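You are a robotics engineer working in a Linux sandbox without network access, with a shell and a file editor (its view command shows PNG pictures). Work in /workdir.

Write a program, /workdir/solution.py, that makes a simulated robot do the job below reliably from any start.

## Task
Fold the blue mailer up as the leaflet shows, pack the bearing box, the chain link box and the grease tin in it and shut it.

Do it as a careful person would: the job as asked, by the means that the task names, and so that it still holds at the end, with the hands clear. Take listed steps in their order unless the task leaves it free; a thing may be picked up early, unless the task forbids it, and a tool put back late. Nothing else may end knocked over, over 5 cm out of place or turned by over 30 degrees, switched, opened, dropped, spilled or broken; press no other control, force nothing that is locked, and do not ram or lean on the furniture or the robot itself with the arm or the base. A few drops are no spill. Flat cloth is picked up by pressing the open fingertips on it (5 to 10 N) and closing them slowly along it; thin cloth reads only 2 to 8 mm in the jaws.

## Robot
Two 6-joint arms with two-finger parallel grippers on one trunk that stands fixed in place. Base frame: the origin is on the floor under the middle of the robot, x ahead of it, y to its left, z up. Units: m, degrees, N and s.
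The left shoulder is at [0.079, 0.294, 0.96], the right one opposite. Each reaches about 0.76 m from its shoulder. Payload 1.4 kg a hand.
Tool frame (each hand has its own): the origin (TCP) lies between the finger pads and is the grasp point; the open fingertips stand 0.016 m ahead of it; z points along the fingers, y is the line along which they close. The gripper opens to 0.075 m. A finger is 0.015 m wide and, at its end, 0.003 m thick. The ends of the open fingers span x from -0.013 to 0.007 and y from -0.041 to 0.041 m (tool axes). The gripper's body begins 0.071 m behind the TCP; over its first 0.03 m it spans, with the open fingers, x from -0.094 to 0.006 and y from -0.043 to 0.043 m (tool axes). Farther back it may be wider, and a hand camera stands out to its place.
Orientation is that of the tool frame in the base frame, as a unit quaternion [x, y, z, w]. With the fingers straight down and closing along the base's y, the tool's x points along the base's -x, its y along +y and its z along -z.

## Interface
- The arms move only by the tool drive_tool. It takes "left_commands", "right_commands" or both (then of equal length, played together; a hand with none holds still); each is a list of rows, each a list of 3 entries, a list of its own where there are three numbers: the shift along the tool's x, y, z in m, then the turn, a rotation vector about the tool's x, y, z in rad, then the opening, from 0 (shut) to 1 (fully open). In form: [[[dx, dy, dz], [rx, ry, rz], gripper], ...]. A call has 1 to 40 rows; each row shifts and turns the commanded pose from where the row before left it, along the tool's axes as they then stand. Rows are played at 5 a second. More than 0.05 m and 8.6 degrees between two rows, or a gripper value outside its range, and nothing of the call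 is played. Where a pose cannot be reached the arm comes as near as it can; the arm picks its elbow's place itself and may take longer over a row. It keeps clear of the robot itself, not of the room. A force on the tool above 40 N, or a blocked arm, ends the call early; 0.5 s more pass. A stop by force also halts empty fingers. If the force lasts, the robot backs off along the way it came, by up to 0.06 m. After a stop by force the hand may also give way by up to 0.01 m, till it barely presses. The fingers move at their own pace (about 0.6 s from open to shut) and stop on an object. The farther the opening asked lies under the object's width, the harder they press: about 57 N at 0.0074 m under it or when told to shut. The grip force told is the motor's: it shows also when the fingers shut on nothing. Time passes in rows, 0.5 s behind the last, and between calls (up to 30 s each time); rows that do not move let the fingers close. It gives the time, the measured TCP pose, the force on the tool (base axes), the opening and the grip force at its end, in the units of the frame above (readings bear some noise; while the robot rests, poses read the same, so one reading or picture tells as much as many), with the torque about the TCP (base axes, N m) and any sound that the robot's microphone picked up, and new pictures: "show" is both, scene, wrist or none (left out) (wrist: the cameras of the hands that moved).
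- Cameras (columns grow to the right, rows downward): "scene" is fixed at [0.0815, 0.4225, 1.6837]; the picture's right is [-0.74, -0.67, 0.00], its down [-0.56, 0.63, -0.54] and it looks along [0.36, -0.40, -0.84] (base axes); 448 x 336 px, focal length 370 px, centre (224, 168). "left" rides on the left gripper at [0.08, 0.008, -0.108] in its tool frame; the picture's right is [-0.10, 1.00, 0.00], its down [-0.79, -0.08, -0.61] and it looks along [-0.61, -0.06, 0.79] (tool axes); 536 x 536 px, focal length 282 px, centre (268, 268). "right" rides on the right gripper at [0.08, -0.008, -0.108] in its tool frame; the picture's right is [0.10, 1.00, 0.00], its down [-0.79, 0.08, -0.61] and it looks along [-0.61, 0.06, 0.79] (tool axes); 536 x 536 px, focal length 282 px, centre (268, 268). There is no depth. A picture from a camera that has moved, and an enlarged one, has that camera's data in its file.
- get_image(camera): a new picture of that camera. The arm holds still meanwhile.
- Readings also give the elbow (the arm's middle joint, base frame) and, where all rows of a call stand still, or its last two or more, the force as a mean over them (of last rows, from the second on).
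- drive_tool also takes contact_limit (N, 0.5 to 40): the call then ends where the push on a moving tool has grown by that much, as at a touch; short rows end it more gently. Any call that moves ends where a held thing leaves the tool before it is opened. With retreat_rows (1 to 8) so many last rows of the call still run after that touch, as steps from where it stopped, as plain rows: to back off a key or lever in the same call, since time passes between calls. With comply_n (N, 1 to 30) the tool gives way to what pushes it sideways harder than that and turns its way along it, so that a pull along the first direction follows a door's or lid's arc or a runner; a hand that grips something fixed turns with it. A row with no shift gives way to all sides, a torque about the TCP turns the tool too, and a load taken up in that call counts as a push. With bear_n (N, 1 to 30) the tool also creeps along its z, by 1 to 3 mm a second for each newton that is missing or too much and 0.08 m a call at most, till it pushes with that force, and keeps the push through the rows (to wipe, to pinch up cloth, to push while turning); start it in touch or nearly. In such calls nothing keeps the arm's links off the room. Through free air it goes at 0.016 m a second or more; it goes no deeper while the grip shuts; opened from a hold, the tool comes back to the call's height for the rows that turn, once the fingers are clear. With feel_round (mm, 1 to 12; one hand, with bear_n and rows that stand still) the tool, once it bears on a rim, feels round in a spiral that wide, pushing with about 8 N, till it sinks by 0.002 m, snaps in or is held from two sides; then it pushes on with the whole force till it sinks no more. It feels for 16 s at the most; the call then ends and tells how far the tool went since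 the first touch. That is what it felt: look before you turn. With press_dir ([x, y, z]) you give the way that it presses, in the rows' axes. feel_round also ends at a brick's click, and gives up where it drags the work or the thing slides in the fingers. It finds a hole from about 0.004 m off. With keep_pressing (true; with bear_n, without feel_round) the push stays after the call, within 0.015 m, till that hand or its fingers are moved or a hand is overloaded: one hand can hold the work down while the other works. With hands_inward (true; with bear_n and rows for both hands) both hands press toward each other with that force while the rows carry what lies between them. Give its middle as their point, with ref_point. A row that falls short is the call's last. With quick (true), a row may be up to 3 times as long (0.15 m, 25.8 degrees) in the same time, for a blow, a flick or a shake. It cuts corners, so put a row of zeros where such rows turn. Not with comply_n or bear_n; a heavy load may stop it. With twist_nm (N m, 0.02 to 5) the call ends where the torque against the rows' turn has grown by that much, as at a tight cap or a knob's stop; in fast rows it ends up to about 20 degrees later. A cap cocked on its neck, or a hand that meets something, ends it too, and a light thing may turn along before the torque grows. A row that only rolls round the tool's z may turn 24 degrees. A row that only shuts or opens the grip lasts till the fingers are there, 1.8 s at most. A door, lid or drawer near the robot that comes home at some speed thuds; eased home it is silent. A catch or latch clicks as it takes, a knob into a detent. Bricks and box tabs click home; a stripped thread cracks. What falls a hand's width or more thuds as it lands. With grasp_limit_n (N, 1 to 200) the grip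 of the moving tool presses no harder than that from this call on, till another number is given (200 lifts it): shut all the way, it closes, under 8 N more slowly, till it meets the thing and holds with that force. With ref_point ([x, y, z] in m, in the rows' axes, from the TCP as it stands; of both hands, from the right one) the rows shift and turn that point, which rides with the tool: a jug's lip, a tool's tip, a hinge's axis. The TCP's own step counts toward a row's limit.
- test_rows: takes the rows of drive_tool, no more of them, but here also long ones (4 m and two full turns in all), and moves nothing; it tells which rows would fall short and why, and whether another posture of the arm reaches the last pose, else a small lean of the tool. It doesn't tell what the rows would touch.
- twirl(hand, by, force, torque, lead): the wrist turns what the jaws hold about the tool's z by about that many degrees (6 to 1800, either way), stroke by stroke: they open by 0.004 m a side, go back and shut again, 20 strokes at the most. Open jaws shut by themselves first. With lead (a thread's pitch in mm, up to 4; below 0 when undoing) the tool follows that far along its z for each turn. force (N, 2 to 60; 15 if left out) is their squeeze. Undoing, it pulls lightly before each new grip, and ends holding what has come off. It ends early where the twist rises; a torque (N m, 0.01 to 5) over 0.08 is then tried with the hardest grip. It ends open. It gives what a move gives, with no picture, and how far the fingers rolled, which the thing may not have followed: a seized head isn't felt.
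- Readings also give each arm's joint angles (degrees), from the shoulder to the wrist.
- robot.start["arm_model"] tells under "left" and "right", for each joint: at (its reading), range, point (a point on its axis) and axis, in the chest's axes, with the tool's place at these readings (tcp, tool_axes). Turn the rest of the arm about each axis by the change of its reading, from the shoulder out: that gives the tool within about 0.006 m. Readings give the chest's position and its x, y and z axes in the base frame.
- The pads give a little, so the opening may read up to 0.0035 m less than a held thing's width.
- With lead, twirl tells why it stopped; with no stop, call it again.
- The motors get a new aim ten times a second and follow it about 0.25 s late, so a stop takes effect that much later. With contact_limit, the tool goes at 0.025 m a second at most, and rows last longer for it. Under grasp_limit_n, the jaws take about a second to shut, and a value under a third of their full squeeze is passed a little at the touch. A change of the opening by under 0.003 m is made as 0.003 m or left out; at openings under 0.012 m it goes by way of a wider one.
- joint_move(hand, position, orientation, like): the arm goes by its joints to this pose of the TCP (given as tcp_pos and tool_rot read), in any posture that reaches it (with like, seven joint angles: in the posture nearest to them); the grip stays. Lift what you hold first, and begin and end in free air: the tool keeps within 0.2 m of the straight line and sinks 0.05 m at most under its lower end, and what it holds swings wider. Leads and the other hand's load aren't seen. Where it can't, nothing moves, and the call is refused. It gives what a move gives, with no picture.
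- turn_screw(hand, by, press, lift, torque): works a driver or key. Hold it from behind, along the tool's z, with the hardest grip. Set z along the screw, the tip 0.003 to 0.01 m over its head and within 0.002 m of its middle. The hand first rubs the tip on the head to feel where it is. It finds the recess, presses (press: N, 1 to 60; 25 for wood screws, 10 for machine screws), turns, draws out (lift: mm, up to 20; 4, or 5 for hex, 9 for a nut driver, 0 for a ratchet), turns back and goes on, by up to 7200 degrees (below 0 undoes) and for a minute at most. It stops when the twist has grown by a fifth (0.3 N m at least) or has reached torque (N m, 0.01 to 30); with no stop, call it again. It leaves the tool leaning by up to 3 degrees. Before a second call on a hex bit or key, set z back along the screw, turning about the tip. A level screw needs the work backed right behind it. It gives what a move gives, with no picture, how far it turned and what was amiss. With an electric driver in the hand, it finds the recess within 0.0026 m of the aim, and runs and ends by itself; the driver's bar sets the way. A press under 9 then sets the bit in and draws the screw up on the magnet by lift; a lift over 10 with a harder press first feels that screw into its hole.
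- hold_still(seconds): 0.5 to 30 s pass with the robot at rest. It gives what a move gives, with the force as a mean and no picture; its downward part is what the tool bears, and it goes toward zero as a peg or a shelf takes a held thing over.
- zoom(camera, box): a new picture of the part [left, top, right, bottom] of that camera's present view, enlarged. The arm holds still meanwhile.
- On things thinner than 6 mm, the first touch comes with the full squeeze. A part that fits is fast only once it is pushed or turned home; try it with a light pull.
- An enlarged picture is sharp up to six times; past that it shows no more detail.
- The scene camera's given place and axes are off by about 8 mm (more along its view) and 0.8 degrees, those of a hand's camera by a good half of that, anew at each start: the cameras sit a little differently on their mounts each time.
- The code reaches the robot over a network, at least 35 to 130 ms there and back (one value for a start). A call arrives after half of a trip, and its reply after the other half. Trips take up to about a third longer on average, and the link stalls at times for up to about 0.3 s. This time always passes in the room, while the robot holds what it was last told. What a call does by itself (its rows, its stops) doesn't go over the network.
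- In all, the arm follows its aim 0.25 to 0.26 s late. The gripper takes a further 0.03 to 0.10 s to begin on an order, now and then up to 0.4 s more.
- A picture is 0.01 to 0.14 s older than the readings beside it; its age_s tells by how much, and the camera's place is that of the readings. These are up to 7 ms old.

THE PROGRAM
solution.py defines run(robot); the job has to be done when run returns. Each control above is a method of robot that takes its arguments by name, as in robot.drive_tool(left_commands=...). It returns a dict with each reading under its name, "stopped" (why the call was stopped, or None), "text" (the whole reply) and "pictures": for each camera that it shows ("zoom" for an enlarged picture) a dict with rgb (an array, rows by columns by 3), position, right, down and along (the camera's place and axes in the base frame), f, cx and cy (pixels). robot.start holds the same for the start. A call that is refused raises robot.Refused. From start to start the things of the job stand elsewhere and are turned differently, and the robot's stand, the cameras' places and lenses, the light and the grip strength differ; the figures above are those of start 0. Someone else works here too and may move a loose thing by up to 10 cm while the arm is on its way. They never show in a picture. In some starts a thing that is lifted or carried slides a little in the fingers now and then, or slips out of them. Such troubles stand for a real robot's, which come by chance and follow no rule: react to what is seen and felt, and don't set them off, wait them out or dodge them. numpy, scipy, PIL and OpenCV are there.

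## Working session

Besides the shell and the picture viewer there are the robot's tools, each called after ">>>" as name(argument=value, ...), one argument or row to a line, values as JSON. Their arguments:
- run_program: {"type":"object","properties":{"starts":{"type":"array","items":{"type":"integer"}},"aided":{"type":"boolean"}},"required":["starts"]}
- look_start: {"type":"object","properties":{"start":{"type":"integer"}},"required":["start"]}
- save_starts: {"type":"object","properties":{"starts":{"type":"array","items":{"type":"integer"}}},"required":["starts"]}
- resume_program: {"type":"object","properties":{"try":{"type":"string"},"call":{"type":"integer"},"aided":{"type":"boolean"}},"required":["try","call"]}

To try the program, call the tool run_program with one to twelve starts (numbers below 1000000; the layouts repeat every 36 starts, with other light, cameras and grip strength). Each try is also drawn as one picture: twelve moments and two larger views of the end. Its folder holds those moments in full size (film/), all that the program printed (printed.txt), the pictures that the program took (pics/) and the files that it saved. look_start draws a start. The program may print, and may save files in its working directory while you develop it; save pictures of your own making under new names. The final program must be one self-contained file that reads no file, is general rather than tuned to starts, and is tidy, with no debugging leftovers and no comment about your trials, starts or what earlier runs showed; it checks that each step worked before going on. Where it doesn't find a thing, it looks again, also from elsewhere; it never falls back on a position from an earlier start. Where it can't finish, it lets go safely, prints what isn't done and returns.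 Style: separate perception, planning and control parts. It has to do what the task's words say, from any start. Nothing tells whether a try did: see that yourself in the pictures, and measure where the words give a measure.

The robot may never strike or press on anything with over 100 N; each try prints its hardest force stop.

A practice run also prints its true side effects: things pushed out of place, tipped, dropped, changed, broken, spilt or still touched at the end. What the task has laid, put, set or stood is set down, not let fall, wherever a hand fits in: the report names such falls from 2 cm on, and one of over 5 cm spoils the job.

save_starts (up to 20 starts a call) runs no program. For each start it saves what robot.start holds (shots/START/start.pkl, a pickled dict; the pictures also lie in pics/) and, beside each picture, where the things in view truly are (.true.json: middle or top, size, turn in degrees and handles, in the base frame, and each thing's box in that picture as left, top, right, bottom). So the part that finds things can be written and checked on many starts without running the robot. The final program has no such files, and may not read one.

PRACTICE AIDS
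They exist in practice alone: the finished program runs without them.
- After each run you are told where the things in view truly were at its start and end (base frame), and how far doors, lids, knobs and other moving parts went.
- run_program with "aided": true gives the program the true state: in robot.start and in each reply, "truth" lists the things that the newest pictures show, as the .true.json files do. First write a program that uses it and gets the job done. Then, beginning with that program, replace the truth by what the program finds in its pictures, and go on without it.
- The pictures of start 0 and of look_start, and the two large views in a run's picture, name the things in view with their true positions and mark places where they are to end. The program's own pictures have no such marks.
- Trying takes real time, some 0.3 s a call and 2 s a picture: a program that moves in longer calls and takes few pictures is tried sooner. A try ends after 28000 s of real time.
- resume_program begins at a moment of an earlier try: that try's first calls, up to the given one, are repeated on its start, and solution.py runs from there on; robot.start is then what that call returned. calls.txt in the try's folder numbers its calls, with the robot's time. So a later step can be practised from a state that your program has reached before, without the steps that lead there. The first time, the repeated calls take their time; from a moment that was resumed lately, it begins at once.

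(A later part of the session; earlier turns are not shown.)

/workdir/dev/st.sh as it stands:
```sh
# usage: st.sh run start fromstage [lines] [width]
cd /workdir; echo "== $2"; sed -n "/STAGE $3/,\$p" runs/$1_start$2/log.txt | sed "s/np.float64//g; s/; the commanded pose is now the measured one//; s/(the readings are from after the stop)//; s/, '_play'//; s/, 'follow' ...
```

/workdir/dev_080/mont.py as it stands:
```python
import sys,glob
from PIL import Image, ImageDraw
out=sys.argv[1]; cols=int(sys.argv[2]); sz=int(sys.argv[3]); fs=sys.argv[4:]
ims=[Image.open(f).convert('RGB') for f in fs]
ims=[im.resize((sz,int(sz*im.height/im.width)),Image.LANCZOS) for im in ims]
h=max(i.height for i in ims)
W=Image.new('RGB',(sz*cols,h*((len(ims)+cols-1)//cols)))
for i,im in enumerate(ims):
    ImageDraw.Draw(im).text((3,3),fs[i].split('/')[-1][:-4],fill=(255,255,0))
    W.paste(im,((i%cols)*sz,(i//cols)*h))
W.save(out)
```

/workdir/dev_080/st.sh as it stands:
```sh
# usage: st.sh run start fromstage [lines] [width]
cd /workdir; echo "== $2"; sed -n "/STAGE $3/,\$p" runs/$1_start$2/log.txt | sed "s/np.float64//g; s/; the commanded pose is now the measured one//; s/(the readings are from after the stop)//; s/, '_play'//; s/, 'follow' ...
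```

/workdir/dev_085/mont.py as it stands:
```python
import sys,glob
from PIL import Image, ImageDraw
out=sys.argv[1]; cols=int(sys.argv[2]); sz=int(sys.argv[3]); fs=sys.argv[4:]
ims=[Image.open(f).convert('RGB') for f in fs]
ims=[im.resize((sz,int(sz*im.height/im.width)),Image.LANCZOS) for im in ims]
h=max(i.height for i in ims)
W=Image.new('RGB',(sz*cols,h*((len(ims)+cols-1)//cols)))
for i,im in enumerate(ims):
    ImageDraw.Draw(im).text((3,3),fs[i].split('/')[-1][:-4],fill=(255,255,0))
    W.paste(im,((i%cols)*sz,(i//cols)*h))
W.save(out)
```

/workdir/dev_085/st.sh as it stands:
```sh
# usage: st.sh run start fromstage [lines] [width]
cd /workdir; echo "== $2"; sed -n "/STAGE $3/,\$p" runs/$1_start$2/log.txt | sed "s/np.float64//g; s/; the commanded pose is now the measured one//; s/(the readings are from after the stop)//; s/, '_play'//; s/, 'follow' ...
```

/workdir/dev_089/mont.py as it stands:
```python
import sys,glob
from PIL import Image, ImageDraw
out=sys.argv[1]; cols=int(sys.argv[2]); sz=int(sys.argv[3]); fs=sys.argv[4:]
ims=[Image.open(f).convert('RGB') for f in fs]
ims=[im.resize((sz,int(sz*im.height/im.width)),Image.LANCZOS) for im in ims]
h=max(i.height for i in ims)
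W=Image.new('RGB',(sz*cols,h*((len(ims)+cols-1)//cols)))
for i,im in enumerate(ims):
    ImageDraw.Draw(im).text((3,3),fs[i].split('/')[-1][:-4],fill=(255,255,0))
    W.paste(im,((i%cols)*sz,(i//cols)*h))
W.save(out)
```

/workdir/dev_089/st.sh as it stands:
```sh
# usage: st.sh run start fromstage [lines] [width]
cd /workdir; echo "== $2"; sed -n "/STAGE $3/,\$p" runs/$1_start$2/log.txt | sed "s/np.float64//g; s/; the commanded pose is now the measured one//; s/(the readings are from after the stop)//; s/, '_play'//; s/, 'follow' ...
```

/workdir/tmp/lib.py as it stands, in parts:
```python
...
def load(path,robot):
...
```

>>> run_program(
  starts=[27,28,29,30],
  aided=true,
)

```text
start 27: the program ran to its end; ended at 1268 s after 434 calls; force stops 0; side effects: none; picture: runs/093_start27/film.png
truly, at the start (base frame, m): blue mailer middle [0.453, 0.166, 0.741], turned -107.0 degrees; bearing box middle [0.457, -0.303, 0.752], turned -164.0 degrees; blue mailer inside top [0.457, 0.165, 0.743], turned -107.0 degrees; chain link box middle [0.442, -0.231, 0.752], turned -171.0 degrees; grease tin middle [0.426, -0.161, 0.753], turned -168.0 degrees; blue mailer right front ear middle [0.336, 0.082, 0.741], turned to -0.0 degrees (shut 90.0, open 0.0); blue mailer front wall middle [0.369, 0.192, 0.741], turned to 0.0 degrees (shut 90.0, open 0.0); blue mailer right outer wall middle [0.416, 0.047, 0.741], turned to -0.0 degrees (shut 90.0, open 0.0); blue mailer right wall top middle [0.406, 0.014, 0.741], turned to 0.0 degrees (shut 90.0, open 0.0); blue mailer right inner wall middle [0.396, -0.019, 0.741], turned to 0.0 degrees (shut 90.0, open 0.0); spares tray middle [0.442, -0.231, 0.745], turned -168.0 degrees; blue mailer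 left front ear middle [0.404, 0.302, 0.741], turned to -0.0 degrees (shut 90.0, open 0.0); blue mailer right back ear middle [0.502, 0.031, 0.741], turned to 0.0 degrees (shut 90.0, open 0.0); blue mailer back wall middle [0.537, 0.14, 0.741], turned to -0.0 degrees (shut 90.0, open 0.0); blue mailer left outer wall middle [0.49, 0.286, 0.741], turned to -0.0 degrees (shut 90.0, open 0.0); blue mailer left wall top middle [0.5, 0.319, 0.741], turned to 0.0 degrees (shut 90.0, open 0.0)
truly, at the end (base frame, m): blue mailer middle [0.373, 0.251, 0.741], turned -95.0 degrees; bearing box middle [0.457, -0.303, 0.752], turned -164.0 degrees; chain link box middle [0.442, -0.231, 0.752], turned -171.0 degrees; grease tin middle [0.426, -0.161, 0.753], turned -168.0 degrees; blue mailer left inner wall middle [0.389, 0.424, 0.802], turned to 1.2 degrees (shut 90.0, open 0.0); blue mailer left lid wing middle [0.448, 0.35, 0.859], turned to 0.0 degrees (shut 90.0, open 0.0); blue mailer left wall top middle [0.387, 0.398, 0.779], turned to 5.7 degrees (shut 90.0, open 0.0); blue mailer left front ear middle [0.35, 0.346, 0.772], turned to 84.8 degrees (shut 90.0, open 0.0); blue mailer tuck flap middle [0.446, 0.244, 0.941], turned to -0.0 degrees (shut 90.0, open 0.0); blue mailer left outer wall middle [0.384, 0.37, 0.759], turned to 34.4 degrees (shut 90.0, open 0.0); blue mailer left back ear middle [0.415, 0.34, 0.773], turned to 84.2 degrees (shut 90.0, open 0.0); blue mailer lid middle [0.438, 0.245, 0.859], turned to -1.4 degrees (shut 90.0, open 0.0); blue mailer front wall middle [0.317, 0.256, 0.773], turned to 90.0 degrees (shut 90.0, open 0.0); blue mailer back wall middle [0.431, 0.245, 0.773], turned to 86.2 degrees (shut 90.0, open 0.0); spares tray middle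 [0.442, -0.231, 0.745], turned -168.0 degrees; blue mailer right front ear middle [0.333, 0.164, 0.772], turned to 88.3 degrees (shut 90.0, open 0.0)
truly, parts that move: blue mailer right front ear turns from 90 (shut) to 0 (open) degrees: -0 at the start, -69.9 to 169.4 on the way, 88.3 at the end; blue mailer front wall turns from 90 (shut) to 0 (open) degrees: 0 at the start, 0 to 161 on the way, 90 at the end; blue mailer right outer wall turns from 90 (shut) to 0 (open) degrees: -0 at the start, -4 to 90.4 on the way, 88.3 at the end; blue mailer right wall top turns from 90 (shut) to 0 (open) degrees: 0 at the start, -0.2 to 79 on the way, 71.7 at the end; blue mailer right inner wall turns from 90 (shut) to 0 (open) degrees: 0 at the start, 0 to 21.8 on the way, 14.6 at the end; blue mailer left front ear turns from 90 (shut) to 0 (open) degrees: -0 at the start, -70.3 to 165.9 on the way, 84.8 at the end; blue mailer right back ear turns from 90 (shut) to 0 (open) degrees: 0 at the start, -36.6 to 167.6 on the way, 86.8 at the end; blue mailer back wall turns from 90 (shut) to 0 (open) degrees: -0 at the start, -0 to 87.8 on the way, 86.2 at the end
Stopped: the inner wall would not go down.
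Not done: roll in the right side wall
Not done: roll in the left side wall
Not done: pack the spares
Not done: bend the lid's right wing
Not done: bend the lid's left wing
Not done: bend the tuck flap
Not done: shut the lid

start 28: the program ran to its end; ended at 1190 s after 421 calls; force stops 0; side effects: none; picture: runs/093_start28/film.png
truly, at the start (base frame, m): blue mailer middle [0.485, 0.222, 0.741], turned -107.0 degrees; bearing box middle [0.487, -0.245, 0.752], turned -178.0 degrees; blue mailer inside top [0.489, 0.221, 0.743], turned -107.0 degrees; chain link box middle [0.49, -0.171, 0.752], turned 175.0 degrees; grease tin middle [0.493, -0.099, 0.753], turned 178.0 degrees; blue mailer right front ear middle [0.368, 0.139, 0.741], turned to -0.0 degrees (shut 90.0, open 0.0); blue mailer front wall middle [0.401, 0.248, 0.741], turned to 0.0 degrees (shut 90.0, open 0.0); blue mailer right outer wall middle [0.447, 0.103, 0.741], turned to -0.0 degrees (shut 90.0, open 0.0); blue mailer right wall top middle [0.437, 0.07, 0.741], turned to 0.0 degrees (shut 90.0, open 0.0); blue mailer left front ear middle [0.437, 0.358, 0.741], turned to -0.0 degrees (shut 90.0, open 0.0); blue mailer right inner wall middle [0.427, 0.037, 0.741], turned to 0.0 degrees (shut 90.0, open 0.0); blue mailer right back ear middle [0.533, 0.086, 0.741], turned to 0.0 degrees (shut 90.0, open 0.0); blue mailer left outer wall middle [0.522, 0.341, 0.741], turned to -0.0 degrees (shut 90.0, open 0.0); blue mailer back wall middle [0.569, 0.196, 0.741], turned to -0.0 degrees (shut 90.0, open 0.0); blue mailer left wall top middle [0.533, 0.375, 0.741], turned to 0.0 degrees (shut 90.0, open 0.0); blue mailer left back ear middle [0.602, 0.306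, 0.741], turned to 0.0 degrees (shut 90.0, open 0.0)
truly, at the end (base frame, m): blue mailer middle [0.367, 0.253, 0.741], turned -96.0 degrees; bearing box middle [0.487, -0.245, 0.752], turned -178.0 degrees; blue mailer inside top [0.371, 0.253, 0.743], turned -96.0 degrees; chain link box middle [0.49, -0.171, 0.752], turned 175.0 degrees; grease tin middle [0.493, -0.099, 0.753], turned 178.0 degrees; blue mailer left inner wall middle [0.385, 0.422, 0.807], turned to 1.3 degrees (shut 90.0, open 0.0); blue mailer left lid wing middle [0.451, 0.35, 0.859], turned to 0.0 degrees (shut 90.0, open 0.0); blue mailer left wall top middle [0.382, 0.397, 0.783], turned to 3.5 degrees (shut 90.0, open 0.0); blue mailer left front ear middle [0.346, 0.346, 0.771], turned to 87.7 degrees (shut 90.0, open 0.0); blue mailer tuck flap middle [0.453, 0.244, 0.94], turned to -0.0 degrees (shut 90.0, open 0.0); blue mailer left outer wall middle [0.379, 0.37, 0.761], turned to 38.6 degrees (shut 90.0, open 0.0); blue mailer left back ear middle [0.413, 0.342, 0.775], turned to 83.5 degrees (shut 90.0, open 0.0); blue mailer front wall middle [0.312, 0.259, 0.773], turned to 92.1 degrees (shut 90.0, open 0.0); blue mailer lid middle [0.44, 0.245, 0.858], turned to -1.0 degrees (shut 90.0, open 0.0); blue mailer back wall middle [0.428, 0.247, 0.773], turned to 82.3 degrees (shut 90.0, open 0.0); blue mailer right inner wall middle [0.355, 0.128, 0.828], turned to 9.6 degrees (shut 90.0, open 0.0)
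truly, parts that move: blue mailer right front ear turns from 90 (shut) to 0 (open) degrees: -0 at the start, -74.1 to 171.7 on the way, 89.1 at the end; blue mailer front wall turns from 90 (shut) to 0 (open) degrees: 0 at the start, 0 to 162 on the way, 92.1 at the end; blue mailer right outer wall turns from 90 (shut) to 0 (open) degrees: -0 at the start, -2.6 to 90.4 on the way, 51.1 at the end; blue mailer right wall top turns from 90 (shut) to 0 (open) degrees: 0 at the start, -0.6 to 71.3 on the way, 41.4 at the end; blue mailer left front ear turns from 90 (shut) to 0 (open) degrees: -0 at the start, -74.5 to 163.3 on the way, 87.7 at the end; blue mailer right inner wall turns from 90 (shut) to 0 (open) degrees: 0 at the start, -0.3 to 21.9 on the way, 9.6 at the end; blue mailer right back ear turns from 90 (shut) to 0 (open) degrees: 0 at the start, -32.9 to 168.1 on the way, 86.8 at the end; blue mailer left outer wall turns from 90 (shut) to 0 (open) degrees: -0 at the start, -0 to 85 on the way, 38.6 at the end
Stopped: right hand out of reach, approached as far as the arm can: row 29 (row 29: the arm would meet the other arm; short by 0.018 m and 0.0 degrees).
Not done: roll in the right side wall
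Not done: roll in the left side wall
Not done: pack the spares
Not done: bend the lid's right wing
Not done: bend the lid's left wing
Not done: bend the tuck flap
Not done: shut the lid

start 29: the program ran to its end; ended at 1521 s after 536 calls; force stops 0; side effects: none; picture: runs/093_start29/film.png
truly, at the start (base frame, m): blue mailer middle [0.475, 0.181, 0.741], turned -86.0 degrees; bearing box middle [0.357, -0.168, 0.752], turned 92.0 degrees; blue mailer inside top [0.479, 0.181, 0.743], turned -86.0 degrees; chain link box middle [0.431, -0.171, 0.752], turned 85.0 degrees; grease tin middle [0.503, -0.173, 0.753], turned 88.0 degrees; blue mailer front wall middle [0.388, 0.175, 0.741], turned to 0.0 degrees (shut 90.0, open 0.0); blue mailer left front ear middle [0.382, 0.29, 0.741], turned to -0.0 degrees (shut 90.0, open 0.0); blue mailer right front ear middle [0.396, 0.061, 0.741], turned to -0.0 degrees (shut 90.0, open 0.0); blue mailer left outer wall middle [0.467, 0.306, 0.741], turned to -0.0 degrees (shut 90.0, open 0.0); blue mailer left wall top middle [0.465, 0.34, 0.741], turned to 0.0 degrees (shut 90.0, open 0.0); spares tray middle [0.431, -0.171, 0.745], turned 88.0 degrees; blue mailer right outer wall middle [0.483, 0.056, 0.741], turned to -0.0 degrees (shut 90.0, open 0.0); blue mailer left inner wall middle [0.463, 0.375, 0.741], turned to 0.0 degrees (shut 90.0, open 0.0); blue mailer back wall middle [0.563, 0.187, 0.741], turned to -0.0 degrees (shut 90.0, open 0.0); blue mailer right wall top middle [0.485, 0.021, 0.741], turned to 0.0 degrees (shut 90.0, open 0.0); blue mailer left back ear middle [0.554, 0.301, 0.741], turned to 0.0 degrees (shut 90.0, open 0.0)
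truly, at the end (base frame, m): blue mailer middle [0.373, 0.122, 0.741], turned -111.0 degrees; blue mailer left wall top middle [0.406, 0.206, 0.804], turned to 93.9 degrees (shut 90.0, open 0.0); blue mailer left front ear middle [0.376, 0.217, 0.772], turned to 89.5 degrees (shut 90.0, open 0.0); blue mailer left outer wall middle [0.407, 0.209, 0.773], turned to 89.6 degrees (shut 90.0, open 0.0); blue mailer left lid wing middle [0.403, 0.198, 0.78], turned to 88.7 degrees (shut 90.0, open 0.0); blue mailer left inner wall middle [0.404, 0.202, 0.773], turned to 85.7 degrees (shut 90.0, open 0.0); blue mailer front wall middle [0.32, 0.142, 0.773], turned to 89.2 degrees (shut 90.0, open 0.0); blue mailer tuck flap middle [0.323, 0.141, 0.774], turned to 89.7 degrees (shut 90.0, open 0.0); blue mailer lid middle [0.373, 0.121, 0.803], turned to 90.0 degrees (shut 90.0, open 0.0); spares tray middle [0.431, -0.171, 0.745], turned 88.0 degrees
truly, parts that move: blue mailer front wall turns from 90 (shut) to 0 (open) degrees: 0 at the start, 0 to 159.3 on the way, 89.2 at the end; blue mailer left front ear turns from 90 (shut) to 0 (open) degrees: -0 at the start, -64.1 to 168.3 on the way, 89.5 at the end; blue mailer right front ear turns from 90 (shut) to 0 (open) degrees: -0 at the start, -63.4 to 171.1 on the way, 89.5 at the end; blue mailer left outer wall turns from 90 (shut) to 0 (open) degrees: -0 at the start, -0 to 90.4 on the way, 89.6 at the end; blue mailer left wall top turns from 90 (shut) to 0 (open) degrees: 0 at the start, -0.2 to 99.5 on the way, 93.9 at the end; blue mailer right outer wall turns from 90 (shut) to 0 (open) degrees: -0 at the start, -2.4 to 90.5 on the way, 89.6 at the end; blue mailer left inner wall turns from 90 (shut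) to 0 (open) degrees: 0 at the start, -0.1 to 103.8 on the way, 85.7 at the end; blue mailer back wall turns from 90 (shut) to 0 (open) degrees: -0 at the start, -0 to 91.2 on the way, 91.1 at the end

start 30: the program ran to its end; ended at 184 s after 94 calls; force stops 0; side effects: none; picture: runs/093_start30/film.png
truly, at the start (base frame, m): blue mailer middle [0.404, 0.174, 0.741], turned -94.0 degrees; bearing box middle [0.264, -0.139, 0.752], turned 96.0 degrees; blue mailer inside top [0.408, 0.174, 0.743], turned -94.0 degrees; chain link box middle [0.338, -0.137, 0.752], turned 89.0 degrees; grease tin middle [0.41, -0.135, 0.753], turned 92.0 degrees; spares tray middle [0.338, -0.137, 0.745], turned 92.0 degrees; blue mailer right inner wall middle [0.392, -0.019, 0.741], turned to 0.0 degrees (shut 90.0, open 0.0); blue mailer right wall top middle [0.394, 0.015, 0.741], turned to 0.0 degrees (shut 90.0, open 0.0); blue mailer right front ear middle [0.31, 0.065, 0.741], turned to -0.0 degrees (shut 90.0, open 0.0); blue mailer right outer wall middle [0.396, 0.05, 0.741], turned to -0.0 degrees (shut 90.0, open 0.0); blue mailer front wall middle [0.316, 0.18, 0.741], turned to 0.0 degrees (shut 90.0, open 0.0); blue mailer right back ear middle [0.483, 0.054, 0.741], turned to 0.0 degrees (shut 90.0, open 0.0); mailer leaflet middle [0.591, -0.22, 0.873], turned -90.0 degrees; blue mailer left front ear middle [0.324, 0.294, 0.741], turned to -0.0 degrees (shut 90.0, open 0.0); blue mailer back wall middle [0.492, 0.169, 0.741], turned to -0.0 degrees (shut 90.0, open 0.0); blue mailer right lid wing middle [0.572, 0.058, 0.741], turned to 0.0 degrees (shut 90.0, open 0.0)
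truly, at the end (base frame, m): blue mailer middle [0.404, 0.174, 0.741], turned -94.0 degrees; blue mailer inside top [0.408, 0.174, 0.743], turned -94.0 degrees; chain link box middle [0.338, -0.137, 0.752], turned 89.0 degrees; grease tin middle [0.41, -0.135, 0.753], turned 92.0 degrees; blue mailer left front ear middle [0.324, 0.294, 0.741], turned to -0.0 degrees (shut 90.0, open 0.0); blue mailer left inner wall middle [0.416, 0.368, 0.741], turned to 0.0 degrees (shut 90.0, open 0.0); blue mailer left outer wall middle [0.411, 0.299, 0.741], turned to -0.0 degrees (shut 90.0, open 0.0); blue mailer front wall middle [0.316, 0.18, 0.741], turned to 0.0 degrees (shut 90.0, open 0.0); blue mailer left back ear middle [0.497, 0.284, 0.741], turned to 0.0 degrees (shut 90.0, open 0.0); spares tray middle [0.338, -0.137, 0.745], turned 92.0 degrees; mailer leaflet middle [0.591, -0.22, 0.873], turned -90.0 degrees; drum leaflet middle [0.574, -0.72, 0.953], turned -90.0 degrees
truly, parts that move: blue mailer right inner wall turns from 90 (shut) to 0 (open) degrees: 0 at the start, 0 to 0 on the way, 0 at the end; blue mailer right wall top turns from 90 (shut) to 0 (open) degrees: 0 at the start, 0 to 0 on the way, 0 at the end; blue mailer right front ear turns from 90 (shut) to 0 (open) degrees: -0 at the start, -0 to -0 on the way, -0 at the end; blue mailer right outer wall turns from 90 (shut) to 0 (open) degrees: -0 at the start, -0 to -0 on the way, -0 at the end; blue mailer front wall turns from 90 (shut) to 0 (open) degrees: 0 at the start, 0 to 0 on the way, 0 at the end; blue mailer right back ear turns from 90 (shut) to 0 (open) degrees: 0 at the start, 0 to 0 on the way, 0 at the end; blue mailer left front ear turns from 90 (shut) to 0 (open) degrees: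 -0 at the start, -0 to -0 on the way, -0 at the end; blue mailer back wall turns from 90 (shut) to 0 (open) degrees: -0 at the start, -0 to -0 on the way, -0 at the end
Stopped: stopped in row 6 (right hand): the arm was blocked; the commanded pose is now the measured one.
Not done: find the blank
Not done: raise the back wall
Not done: raise the front wall
Not done: fold in the left back ear
Not done: fold in the left front ear
Not done: fold in the right front ear
Not done: fold in the right back ear
Not done: raise the left side wall
Not done: raise the right side wall
Not done: roll in the right side wall
Not done: roll in the left side wall
Not done: pack the spares
Not done: bend the lid's right wing
Not done: bend the lid's left wing
Not done: bend the tuck flap
Not done: shut the lid
```

```bash
cd /workdir; sh dev/st.sh 093 27 s09 100 150 | grep -v 'plan L press\|drag'; sh dev/st.sh 093 28 s09 100 150 | grep -v 'plan L press\|drag\|see#'| head -50;  sh dev/st.sh 093 30 s00 20 170
```

```text
== 27
STAGE s09 roll in the right side wall #322 t875
plan L draw back 1 31 -1 m16 
plan R press right [-0.008 -0.04  0  ] (28, 0, 0) m8 
plan R press right [-0.008 -0.025 0  ] (28, -25, -45) m16 
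      #324 outerR=40
  see#326 [0.377 0.235] -3 s0.93/273 
  see#331 [0.375 0.237] -3 s0.89/141 
      #333 ebL=90
      #334 back=87
      #335 ebL=85
  see#338 [0.374 0.238] -3 s0.76/245 back=87 ebL=84 
  see#338 [0.374 0.238] -3 s0.76/243 back=87 ebL=84 
plan R draw front -1 23 -1 m14 
  see#340 [0.374 0.237] -3 s0.85/140 
  see#345 [0.375 0.236] -3 s0.80/227 
      #348 front=92
  see#352 [0.374 0.238] -3 s0.89/243 front=92 efR=88 
  see#352 [0.374 0.238] -3 s0.88/244 front=92 efR=88 
plan R roll -1 -0.018 23 -1 m10 
  see#355 [0.373 0.239] -3 s0.71/271 
      #358 ebR=90 innerR=11 outerR=90 topR=16
     > roll_s sweep [90, 15, 88] err [-1  1  1] F [-3 -6  2] | T 90 16 11 92 87
      #359 topR=62
     > roll_s sweep [90, 45, 88] err [ 9 -3  1] F [ 1 -1  1] | T 90 62 12 92 87
      #360 innerR=14 topR=69
     > roll_s sweep [90, 45, 88] err [ 5 -3  3] F [-1 -4  3] | T 90 69 14 92 87
      #361 innerR=22
     > roll_s lower [90, 75, 88] err [-1  0 37] F [-4 -9 14] | T 90 71 22 92 87
FAIL the inner wall would not go down [run, work, attempt, close_side, roll_side]
free_hands #361
      #363 innerR=14 topR=58
      #366 topR=65
      #367 ebR=87 M=[0.374, 0.244, 0.741] -4 t0
  see#370 [0.373 0.242] -4 s0.92/232 front=92 back=86 ebL=85 efL=87 ebR=77(87) efR=77(88) outerR=53(88) innerR=52(16) [ebR, efR, outerR, innerR]
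  see#370 [0.373 0.242] -4 s0.92/232 front=92 back=86 ebL=85 efL=87 ebR=87 efR=88 outerR=90 innerR=75(16) [ebR, efR, outerR, innerR]
  see#370 [0.373 0.242] -4 s0.92/232 front=92 back=86 ebL=85 efL=87 ebR=77(87) efR=77(88) outerR=53(88) innerR=52(16) [ebR, efR, outerR, innerR]
      #371 innerR=10 outerR=51 topR=40
  see#372 [0.374 0.241] -4 s0.92/384 front=92 back=85 ebL=85 efL=87 ebR=77(87) efR=77(88) outerR=50 innerR=29(10) [ebR, efR]
  see#372 [0.373 0.239] -4 s0.83/396 front=92 back=85 ebL=85 efL=87 ebR=89 efR=86 outerR=88(51) innerR=75(10) [ebR, efR, outerR, innerR]
  see#372 [0.374 0.241] -4 s0.92/384 front=92 back=85 ebL=85 efL=87 ebR=77(87) efR=79(88) outerR=50 innerR=26(10) [ebR, efR]
  see#372 [0.374 0.241] -4 s0.92/384 front=92 back=85 ebL=85 efL=87 ebR=72(87) efR=78(88) outerR=50 innerR=26(10) 
  see#374 [0.374 0.242] -4 s0.95/675 front=92 back=85 ebL=85 efL=88 ebR=74(87) efR=80(88) outerR=50 innerR=25(10) 
  see#374 [0.373 0.24 ] -4 s0.84/646 front=92 back=85 ebL=85 efL=87 ebR=84(87) efR=90 outerR=66(51) innerR=60(10) [ebR, efR, outerR, innerR]
  see#374 [0.374 0.242] -4 s0.95/673 front=92 back=85 ebL=85 efL=88 ebR=74(87) efR=80(88) outerR=51 innerR=25(10) 
  see#374 [0.374 0.242] -4 s0.95/671 front=92 back=85 ebL=85 efL=88 ebR=82(87) efR=80(88) outerR=51 innerR=25(10) [ebR]
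plan R roll -1 -0.01 26 -1 m9 
  see#376 [0.374 0.242] -4 s0.87/140 ebR=74(87) efR=80(88) innerR=25(10) 
  see#380 [0.373 0.242] -5 s0.81/283 ebR=75(87) efR=82(88) innerR=26(10) 
      #384 outerR=80 topR=53
     > roll_s sweep [90, 28, 88] err [ 7 11 12] F [ 0 -1  3] | T 80 53 12 92 86
      #385 back=83 innerR=14 outerR=87 topR=61
     > roll_s sweep [90, 45, 88] err [21 14 24] F [ 1 -1  1] | T 87 61 14 92 83
      #386 topR=57
     > roll_s sweep [90, 45, 88] err [18 13 23] F [ 0 -4  2] | T 88 57 13 92 83
      #387 ebR=90 innerR=21 outerR=90 topR=69
     > roll_s lower [90, 75, 88] err [18 20 42] F [-3 -6  6] | T 90 69 21 92 83
FAIL the inner wall would not go down [run, work, attempt, close_side, roll_side]
free_hands #387
      #389 innerR=12 outerR=81 topR=54
      #390 outerL=36
      #393 ebR=87 M=[0.373, 0.249, 0.741] -5 t0
  see#396 [0.372 0.248] -5 s0.98/221 front=92 back=83 ebL=84 efL=87 ebR=77(87) efR=77(88) outerR=53(80) innerR=52(12) [ebR, efR, outerR, innerR]
  see#396 [0.372 0.248] -5 s0.98/221 front=91 back=83 ebL=84 efL=87 ebR=75(87) efR=82(88) outerR=90(80) innerR=75(12) [ebR, efR, outerR, innerR]
  see#396 [0.372 0.248] -5 s0.98/221 front=92 back=83 ebL=84 efL=87 ebR=77(87) efR=77(88) outerR=53(80) innerR=52(12) [ebR, efR, outerR, innerR]
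      #397 outerR=51 topR=42
  see#398 [0.373 0.245] -5 s0.93/372 front=92 back=82 ebL=84 efL=87 ebR=77(87) efR=77(88) outerR=51 innerR=28(10) [ebR, efR]
  see#398 [0.372 0.243] -5 s0.79/396 front=92 back=82 ebL=84 efL=87 ebR=93(87) efR=88 outerR=91(51) innerR=58(10) [ebR, efR, outerR, innerR]
  see#398 [0.373 0.245] -5 s0.93/372 front=92 back=82 ebL=84 efL=87 ebR=77(87) efR=77(88) outerR=51 innerR=28(10) [ebR, efR]
  see#398 [0.373 0.245] -5 s0.93/373 front=92 back=82 ebL=84 efL=87 ebR=69(87) efR=75(88) outerR=51 innerR=28(10) 
plan L draw back 1 31 -1 m16 
plan R press right [ 0  -0.025 0  ] (40, 25, 0) m8 
  see#400 [0.373 0.245] -5 s0.00/0 ebR=69(87) efR=75(88) innerR=28(10) [floor]
      #401 topR=45
      #404 topR=56
  see#406 [0.373 0.247] -5 s0.83/156 ebR=69(87) efR=75(88) innerR=28(13) 
      #408 ebL=89
      #409 back=88
      #410 ebL=85
  see#413 [0.373 0.247] -5 s0.69/136 back=88 ebL=85 ebR=69(87) efR=75(88) innerR=28(13) 
  see#413 [0.373 0.247] -5 s0.70/137 back=87 ebL=85 ebR=69(87) efR=75(88) innerR=28(13) 
plan R roll -1 -0.014 26 -1 m5 
plan L NONE press_stroke 
  see#415 [0.373 0.247] -5 s0.92/137 ebR=69(87) efR=75(88) innerR=28(13) 
      #419 topR=42
  see#420 [0.372 0.248] -5 s0.79/298 ebR=71(87) efR=79(88) innerR=28(10) 
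      #424 outerR=86 topR=51
     > roll_s sweep [90, 30, 88] err [ 3 11  9] F [-1  0  4] | T 86 51 10 90 86
      #425 ebR=90 outerR=90
     > roll_s sweep [90, 45, 88] err [13  6 19] F [ 1 -3  0] | T 90 50 10 90 86
      #426 topR=57
     > roll_s sweep [90, 45, 88] err [14  6 18] F [-2 -6  2] | T 90 57 10 90 86
      #427 topR=79
     > roll_s lower [90, 75, 88] err [14 11 40] F [-2 -5  7] | T 90 79 11 90 86
FAIL the inner wall would not go down [run, work, attempt, close_side, roll_side]
free_hands #427
== 28
STAGE s09 roll in the right side wall #340 t907
plan L draw back 1 31 -1 m16 
plan R press right [-0.008 -0.04  0  ] (28, 0, 0) m6 
plan R press right [-0.008 -0.025 0  ] (28, -25, -45) m16 
      #342 outerR=40
      #353 ebL=90
      #354 back=88
      #355 ebL=85
plan R draw front -1 27 -1 m13 
      #369 efL=88 front=92
plan R roll -1 -0.01 26 -1 m9 
      #378 ebR=90 innerR=12 outerR=90 topR=18
     > roll_s sweep [90, 15, 88] err [-1  2  1] F [-3 -5  3] | T 90 18 12 92 86
      #379 back=85 topR=61
     > roll_s sweep [90, 45, 88] err [ 6 -3  3] F [ 2 -2 -1] | T 90 61 11 92 85
      #380 innerR=14 topR=69
     > roll_s sweep [90, 45, 88] err [ 2 -3  3] F [-2 -5  4] | T 90 69 14 92 85
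      #381 innerR=21
     > roll_s lower [90, 75, 88] err [-3  0 37] F [-5 -8 12] | T 90 71 21 92 85
FAIL the inner wall would not go down [run, work, attempt, close_side, roll_side]
free_hands #381
      #383 innerR=13 outerR=85 topR=54
      #385 M=[0.368, 0.243, 0.741] -4 t0
      #387 ebR=87 M=[0.367, 0.247, 0.741] -5 t0
      #391 innerR=9 outerR=51 topR=40
plan R roll -1 -0.014 26 -1 m6 
      #404 innerR=12 outerR=80 topR=55
     > roll_s sweep [90, 28, 88] err [ 8 13 12] F [-1 -2  2] | T 80 55 12 92 84
      #405 back=82 outerR=87 topR=62
     > roll_s sweep [90, 45, 88] err [17 16 23] F [1 0 1] | T 87 62 14 92 82
      #406 topR=57
     > roll_s sweep [90, 45, 88] err [17 14 24] F [-1 -4  2] | T 88 57 12 92 82
      #407 ebR=90 innerR=22 outerR=90 topR=67
     > roll_s lower [90, 75, 88] err [16 21 42] F [-2 -2  6] | T 90 67 22 92 82
FAIL the inner wall would not go down [run, work, attempt, close_side, roll_side]
free_hands #407
      #409 innerR=16
      #410 topR=70
      #413 ebR=87 M=[0.367, 0.253, 0.741] -6 t0
      #417 innerR=10 outerR=51 topR=41
FAIL right hand out of reach, approached as far as the arm can: row 29 (row 29: the arm would meet the other arm; short by 0.018 m and 0.0 degrees) [a
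free_hands #417
END #421 t1190
== 30
STAGE s00 find the blank #0 t0
      #1 M=[0.404, 0.174, 0.741] -4 t0
FAIL stopped in row 7 (right hand): the arm was blocked [attempt, calibrate, go, _after_stop]
free_hands #39
FAIL stopped in row 11 (right hand): the arm was blocked (forearm on something outside) [attempt, calibrate, go, _after_stop]
free_hands #47
FAIL stopped in row 6 (right hand): the arm was blocked [attempt, calibrate, go, _after_stop]
free_hands #90
END #94 t184
```

View /workdir/runs/093_start29/film.png

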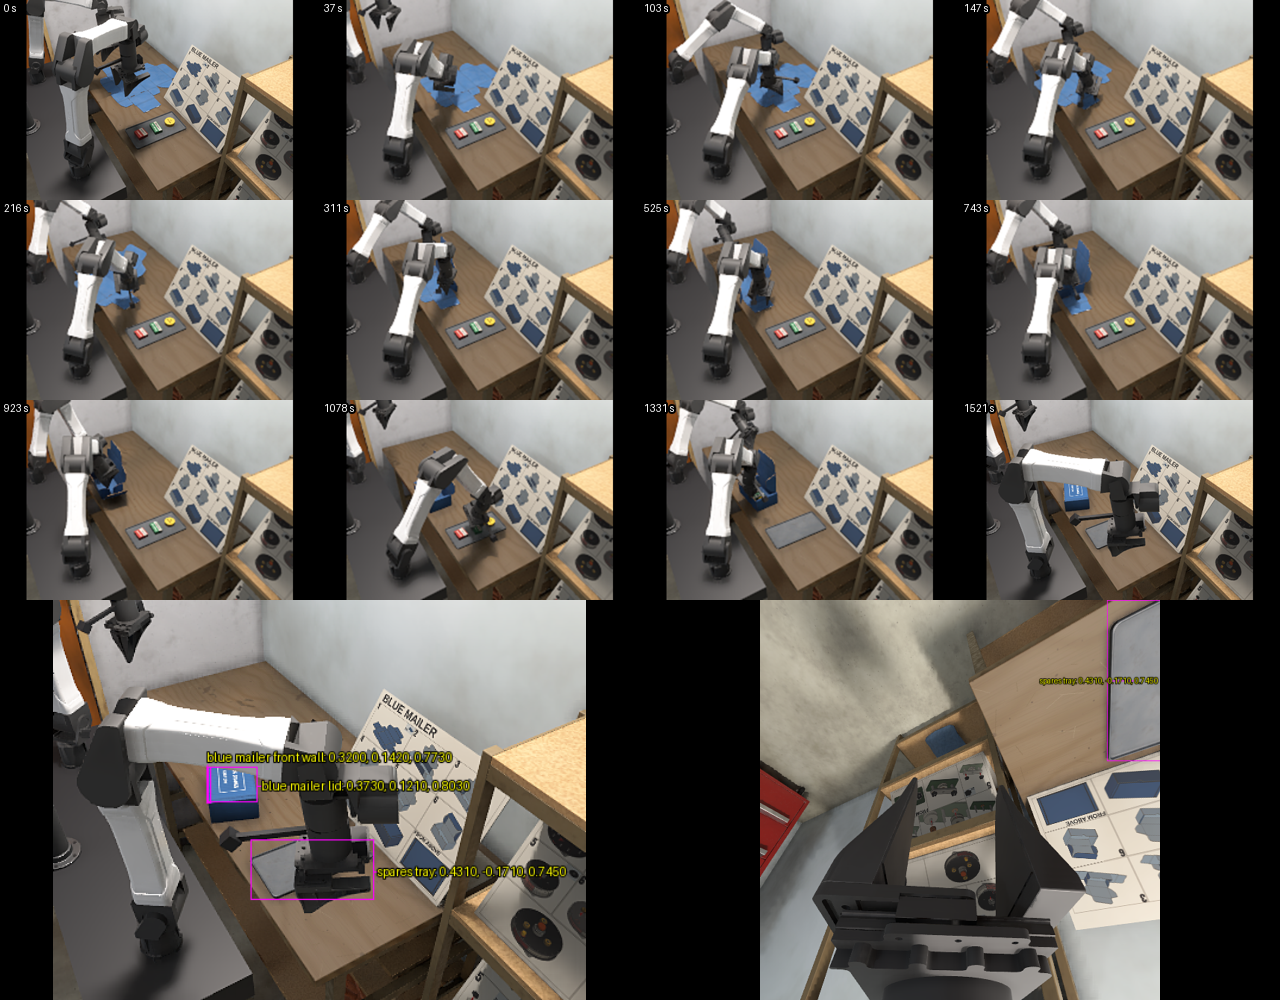

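```bash
cd /workdir && sh dev/st.sh 093 29 s09 200 150 | grep -v 'plan . press\|drag\|see#\|spare#\|^ *#' | cut -c1-120; python3 - <<'E'
import json,glob,numpy as np
o=[]
for k in range(36):
    T={}
    for f in glob.glob(f'shots/{k}/pics/*.true.json'): T|={t['name']:t for t in json.load(open(f))['things']}
    if 'mailer leaflet' in T: o.append((k,*T['mailer leaflet']['centre'][:2],round(T['mailer leaflet']['yaw']+90)))
print(sorted(o,key=lambda t:t[1]))
E
python3 dev/mont.py tmp/m.png 3 448 shots/30/pics/000_scene.png runs/093_start30/film/0[6-7]*.png
```

```text
== 29
STAGE s09 roll in the right side wall #309 t855
plan L draw back 1 31 -1 m16 
plan R draw front -1 27 -1 m15 
plan R roll -1 -0.018 26 -1 m10 
     > roll_s sweep [90, 15, 88] err [1 4 0] F [-2 -5  1] | T 90 27 9 84 87
     > roll_s sweep [90, 45, 88] err [ 9 -2 -3] F [ 1  0 -1] | T 90 71 10 84 87
     > roll_s sweep [90, 45, 88] err [ 4 -2 -3] F [-2 -4  3] | T 90 84 9 84 87
     > roll_s lower [90, 75, 88] err [ 5 -2  3] F [-1 -6  4] | T 90 98 44 86 87
     > roll_s pinch [] err [ 3 -3 -4] F [ 2  4 -1] | T 90 69 111 86 86
   SOUND 352 click, click
     > roll_s iron [] err [ 2 -4 -1] F [-2 -2 19] | T 90 80 100 87 87
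     > roll_s leave [90, 90, 88] err [ 5  0 -5] F [-2 -3 -1] | T 90 80 99 88 88
STAGE s10 roll in the left side wall #356 t978
plan L roll 1 -0.022 20 -1 m15 
plan R clasp outer_right 0.022 26 -1 m9 
     > roll_s sweep [90, 15, 88] err [-1 -4  0] F [1 2 3] | T 90 22 13 88 88
     > roll_s sweep [90, 45, 88] err [6 2 1] F [2 2 1] | T 90 66 9 88 88
     > roll_s sweep [90, 45, 88] err [3 1 1] F [2 2 0] | T 90 80 10 88 88
     > roll_s lower [90, 75, 88] err [2 1 1] F [0 1 4] | T 90 100 45 88 88
     > roll_s pinch [] err [ 2 -2  2] F [-2  2  3] | T 90 80 88 88 88
     > roll_s iron [] err [ 1 -3 -1] F [ 1  1 18] | T 89 74 98 88 88
     > roll_s leave [90, 90, 88] err [-2 -1 -1] F [ 0  1 -2] | T 90 78 102 88 88
plan L seat 1 -0.005 26 0 -1 m24 
   SOUND 381 click, click
     > seat_s work [] err [-6 -1 -5] F [-3  0 23] | T 90 95 85 87 87
     > seat_s leave [] err [-3 -1 -1] F [ 0  0 -2] | T 90 95 85 87 87
STAGE s11 pack the spares #384 t1044
slide [0.37 0.12] 0 clasp outer_right 0.01 34 -1 m18
plan R pack chain link box 0 31 0 0 m23 
plan R pack bearing box 0 24 4 83 m10 
plan R pack grease tin 60 22 4 83 m6 
STAGE s12 bend the lids right wing #449 t1214
plan R push wing_right -0.005 0.041 168 0.028 0.004 z[ 0.1 0.8 -0.6] z[ 0.5 0.5 -0.7] m23 
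plan L clasp front 0.05 -35 1 m18 
slide [0.398 0.11 ] 0 clasp outer_right 0.01 42 -1 m11
plan R push wing_right -0.005 0.041 168 0.028 0.004 z[ 0.1 0.8 -0.6] z[ 0.5 0.5 -0.7] m22 
plan L clasp front 0.05 -35 1 m18 
plan R push wing_right -0.005 0.041 168 0.028 0.004 z[ 0.6 0.5 -0.6] z[ 0.6 0.5 -0.6] m30 
STAGE s13 bend the lids left wing #478 t1300
plan L push wing_left 0.005 0.041 168 0.028 0.004 z[ 0.1 -0.8 -0.6] z[ 0.1 -0.8 -0.6] m13 
plan R clasp front -0.035 25 -1 m23 
STAGE s14 bend the tuck flap #493 t1357
plan R tuck_bend 0.02 36 -1 120 22 m13 
plan L steady 1 0.0 12 26 -1 m15 
slide [0.385 0.12 ] -21 clasp front -0.035 15 -1 m31
plan R tuck_bend 0.02 44 -1 120 22 m12 
plan L steady 1 0.0 12 26 -1 m14 
     > tuck_b grasp [] err [ 2  1 -1] F [-3 -3 -1] | T -0 -1 85 89 90
     > tuck_b work [120, -23] err [-3  4  4] F [-4 -2  4] | T -11 112 85 89 86
     > tuck_b back [63, -2] err [ 0  1 -1] F [ 0 -1  1] | T 1 61 85 89 89
     > tuck_b leave [63, -2] err [ 1 -2 -4] F [ 1  3 -1] | T 1 58 85 89 89
STAGE s15 shut the lid #514 t1415
plan R tuck_in -0.01 40 -1 m28 
     > tuck_i work [33, 76] err [3 0 4] F [2 1 3] | T 26 80 85 89 91
     > tuck_i work [52, 100] err [21  7 20] F [2 3 3] | T 29 113 86 89 91
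     > tuck_i work [54, 119] err [27 -3 13] F [3 0 4] | T 29 145 86 89 91
     > tuck_i insert [74, 110] err [27 -6 16] F [-1  1  7] | T 47 145 89 89 91
[(30, 0.591, -0.22, 0), (31, 0.617, -0.223, -2), (8, 0.639, -0.155, -1), (23, 0.672, -0.147, 0)]
```

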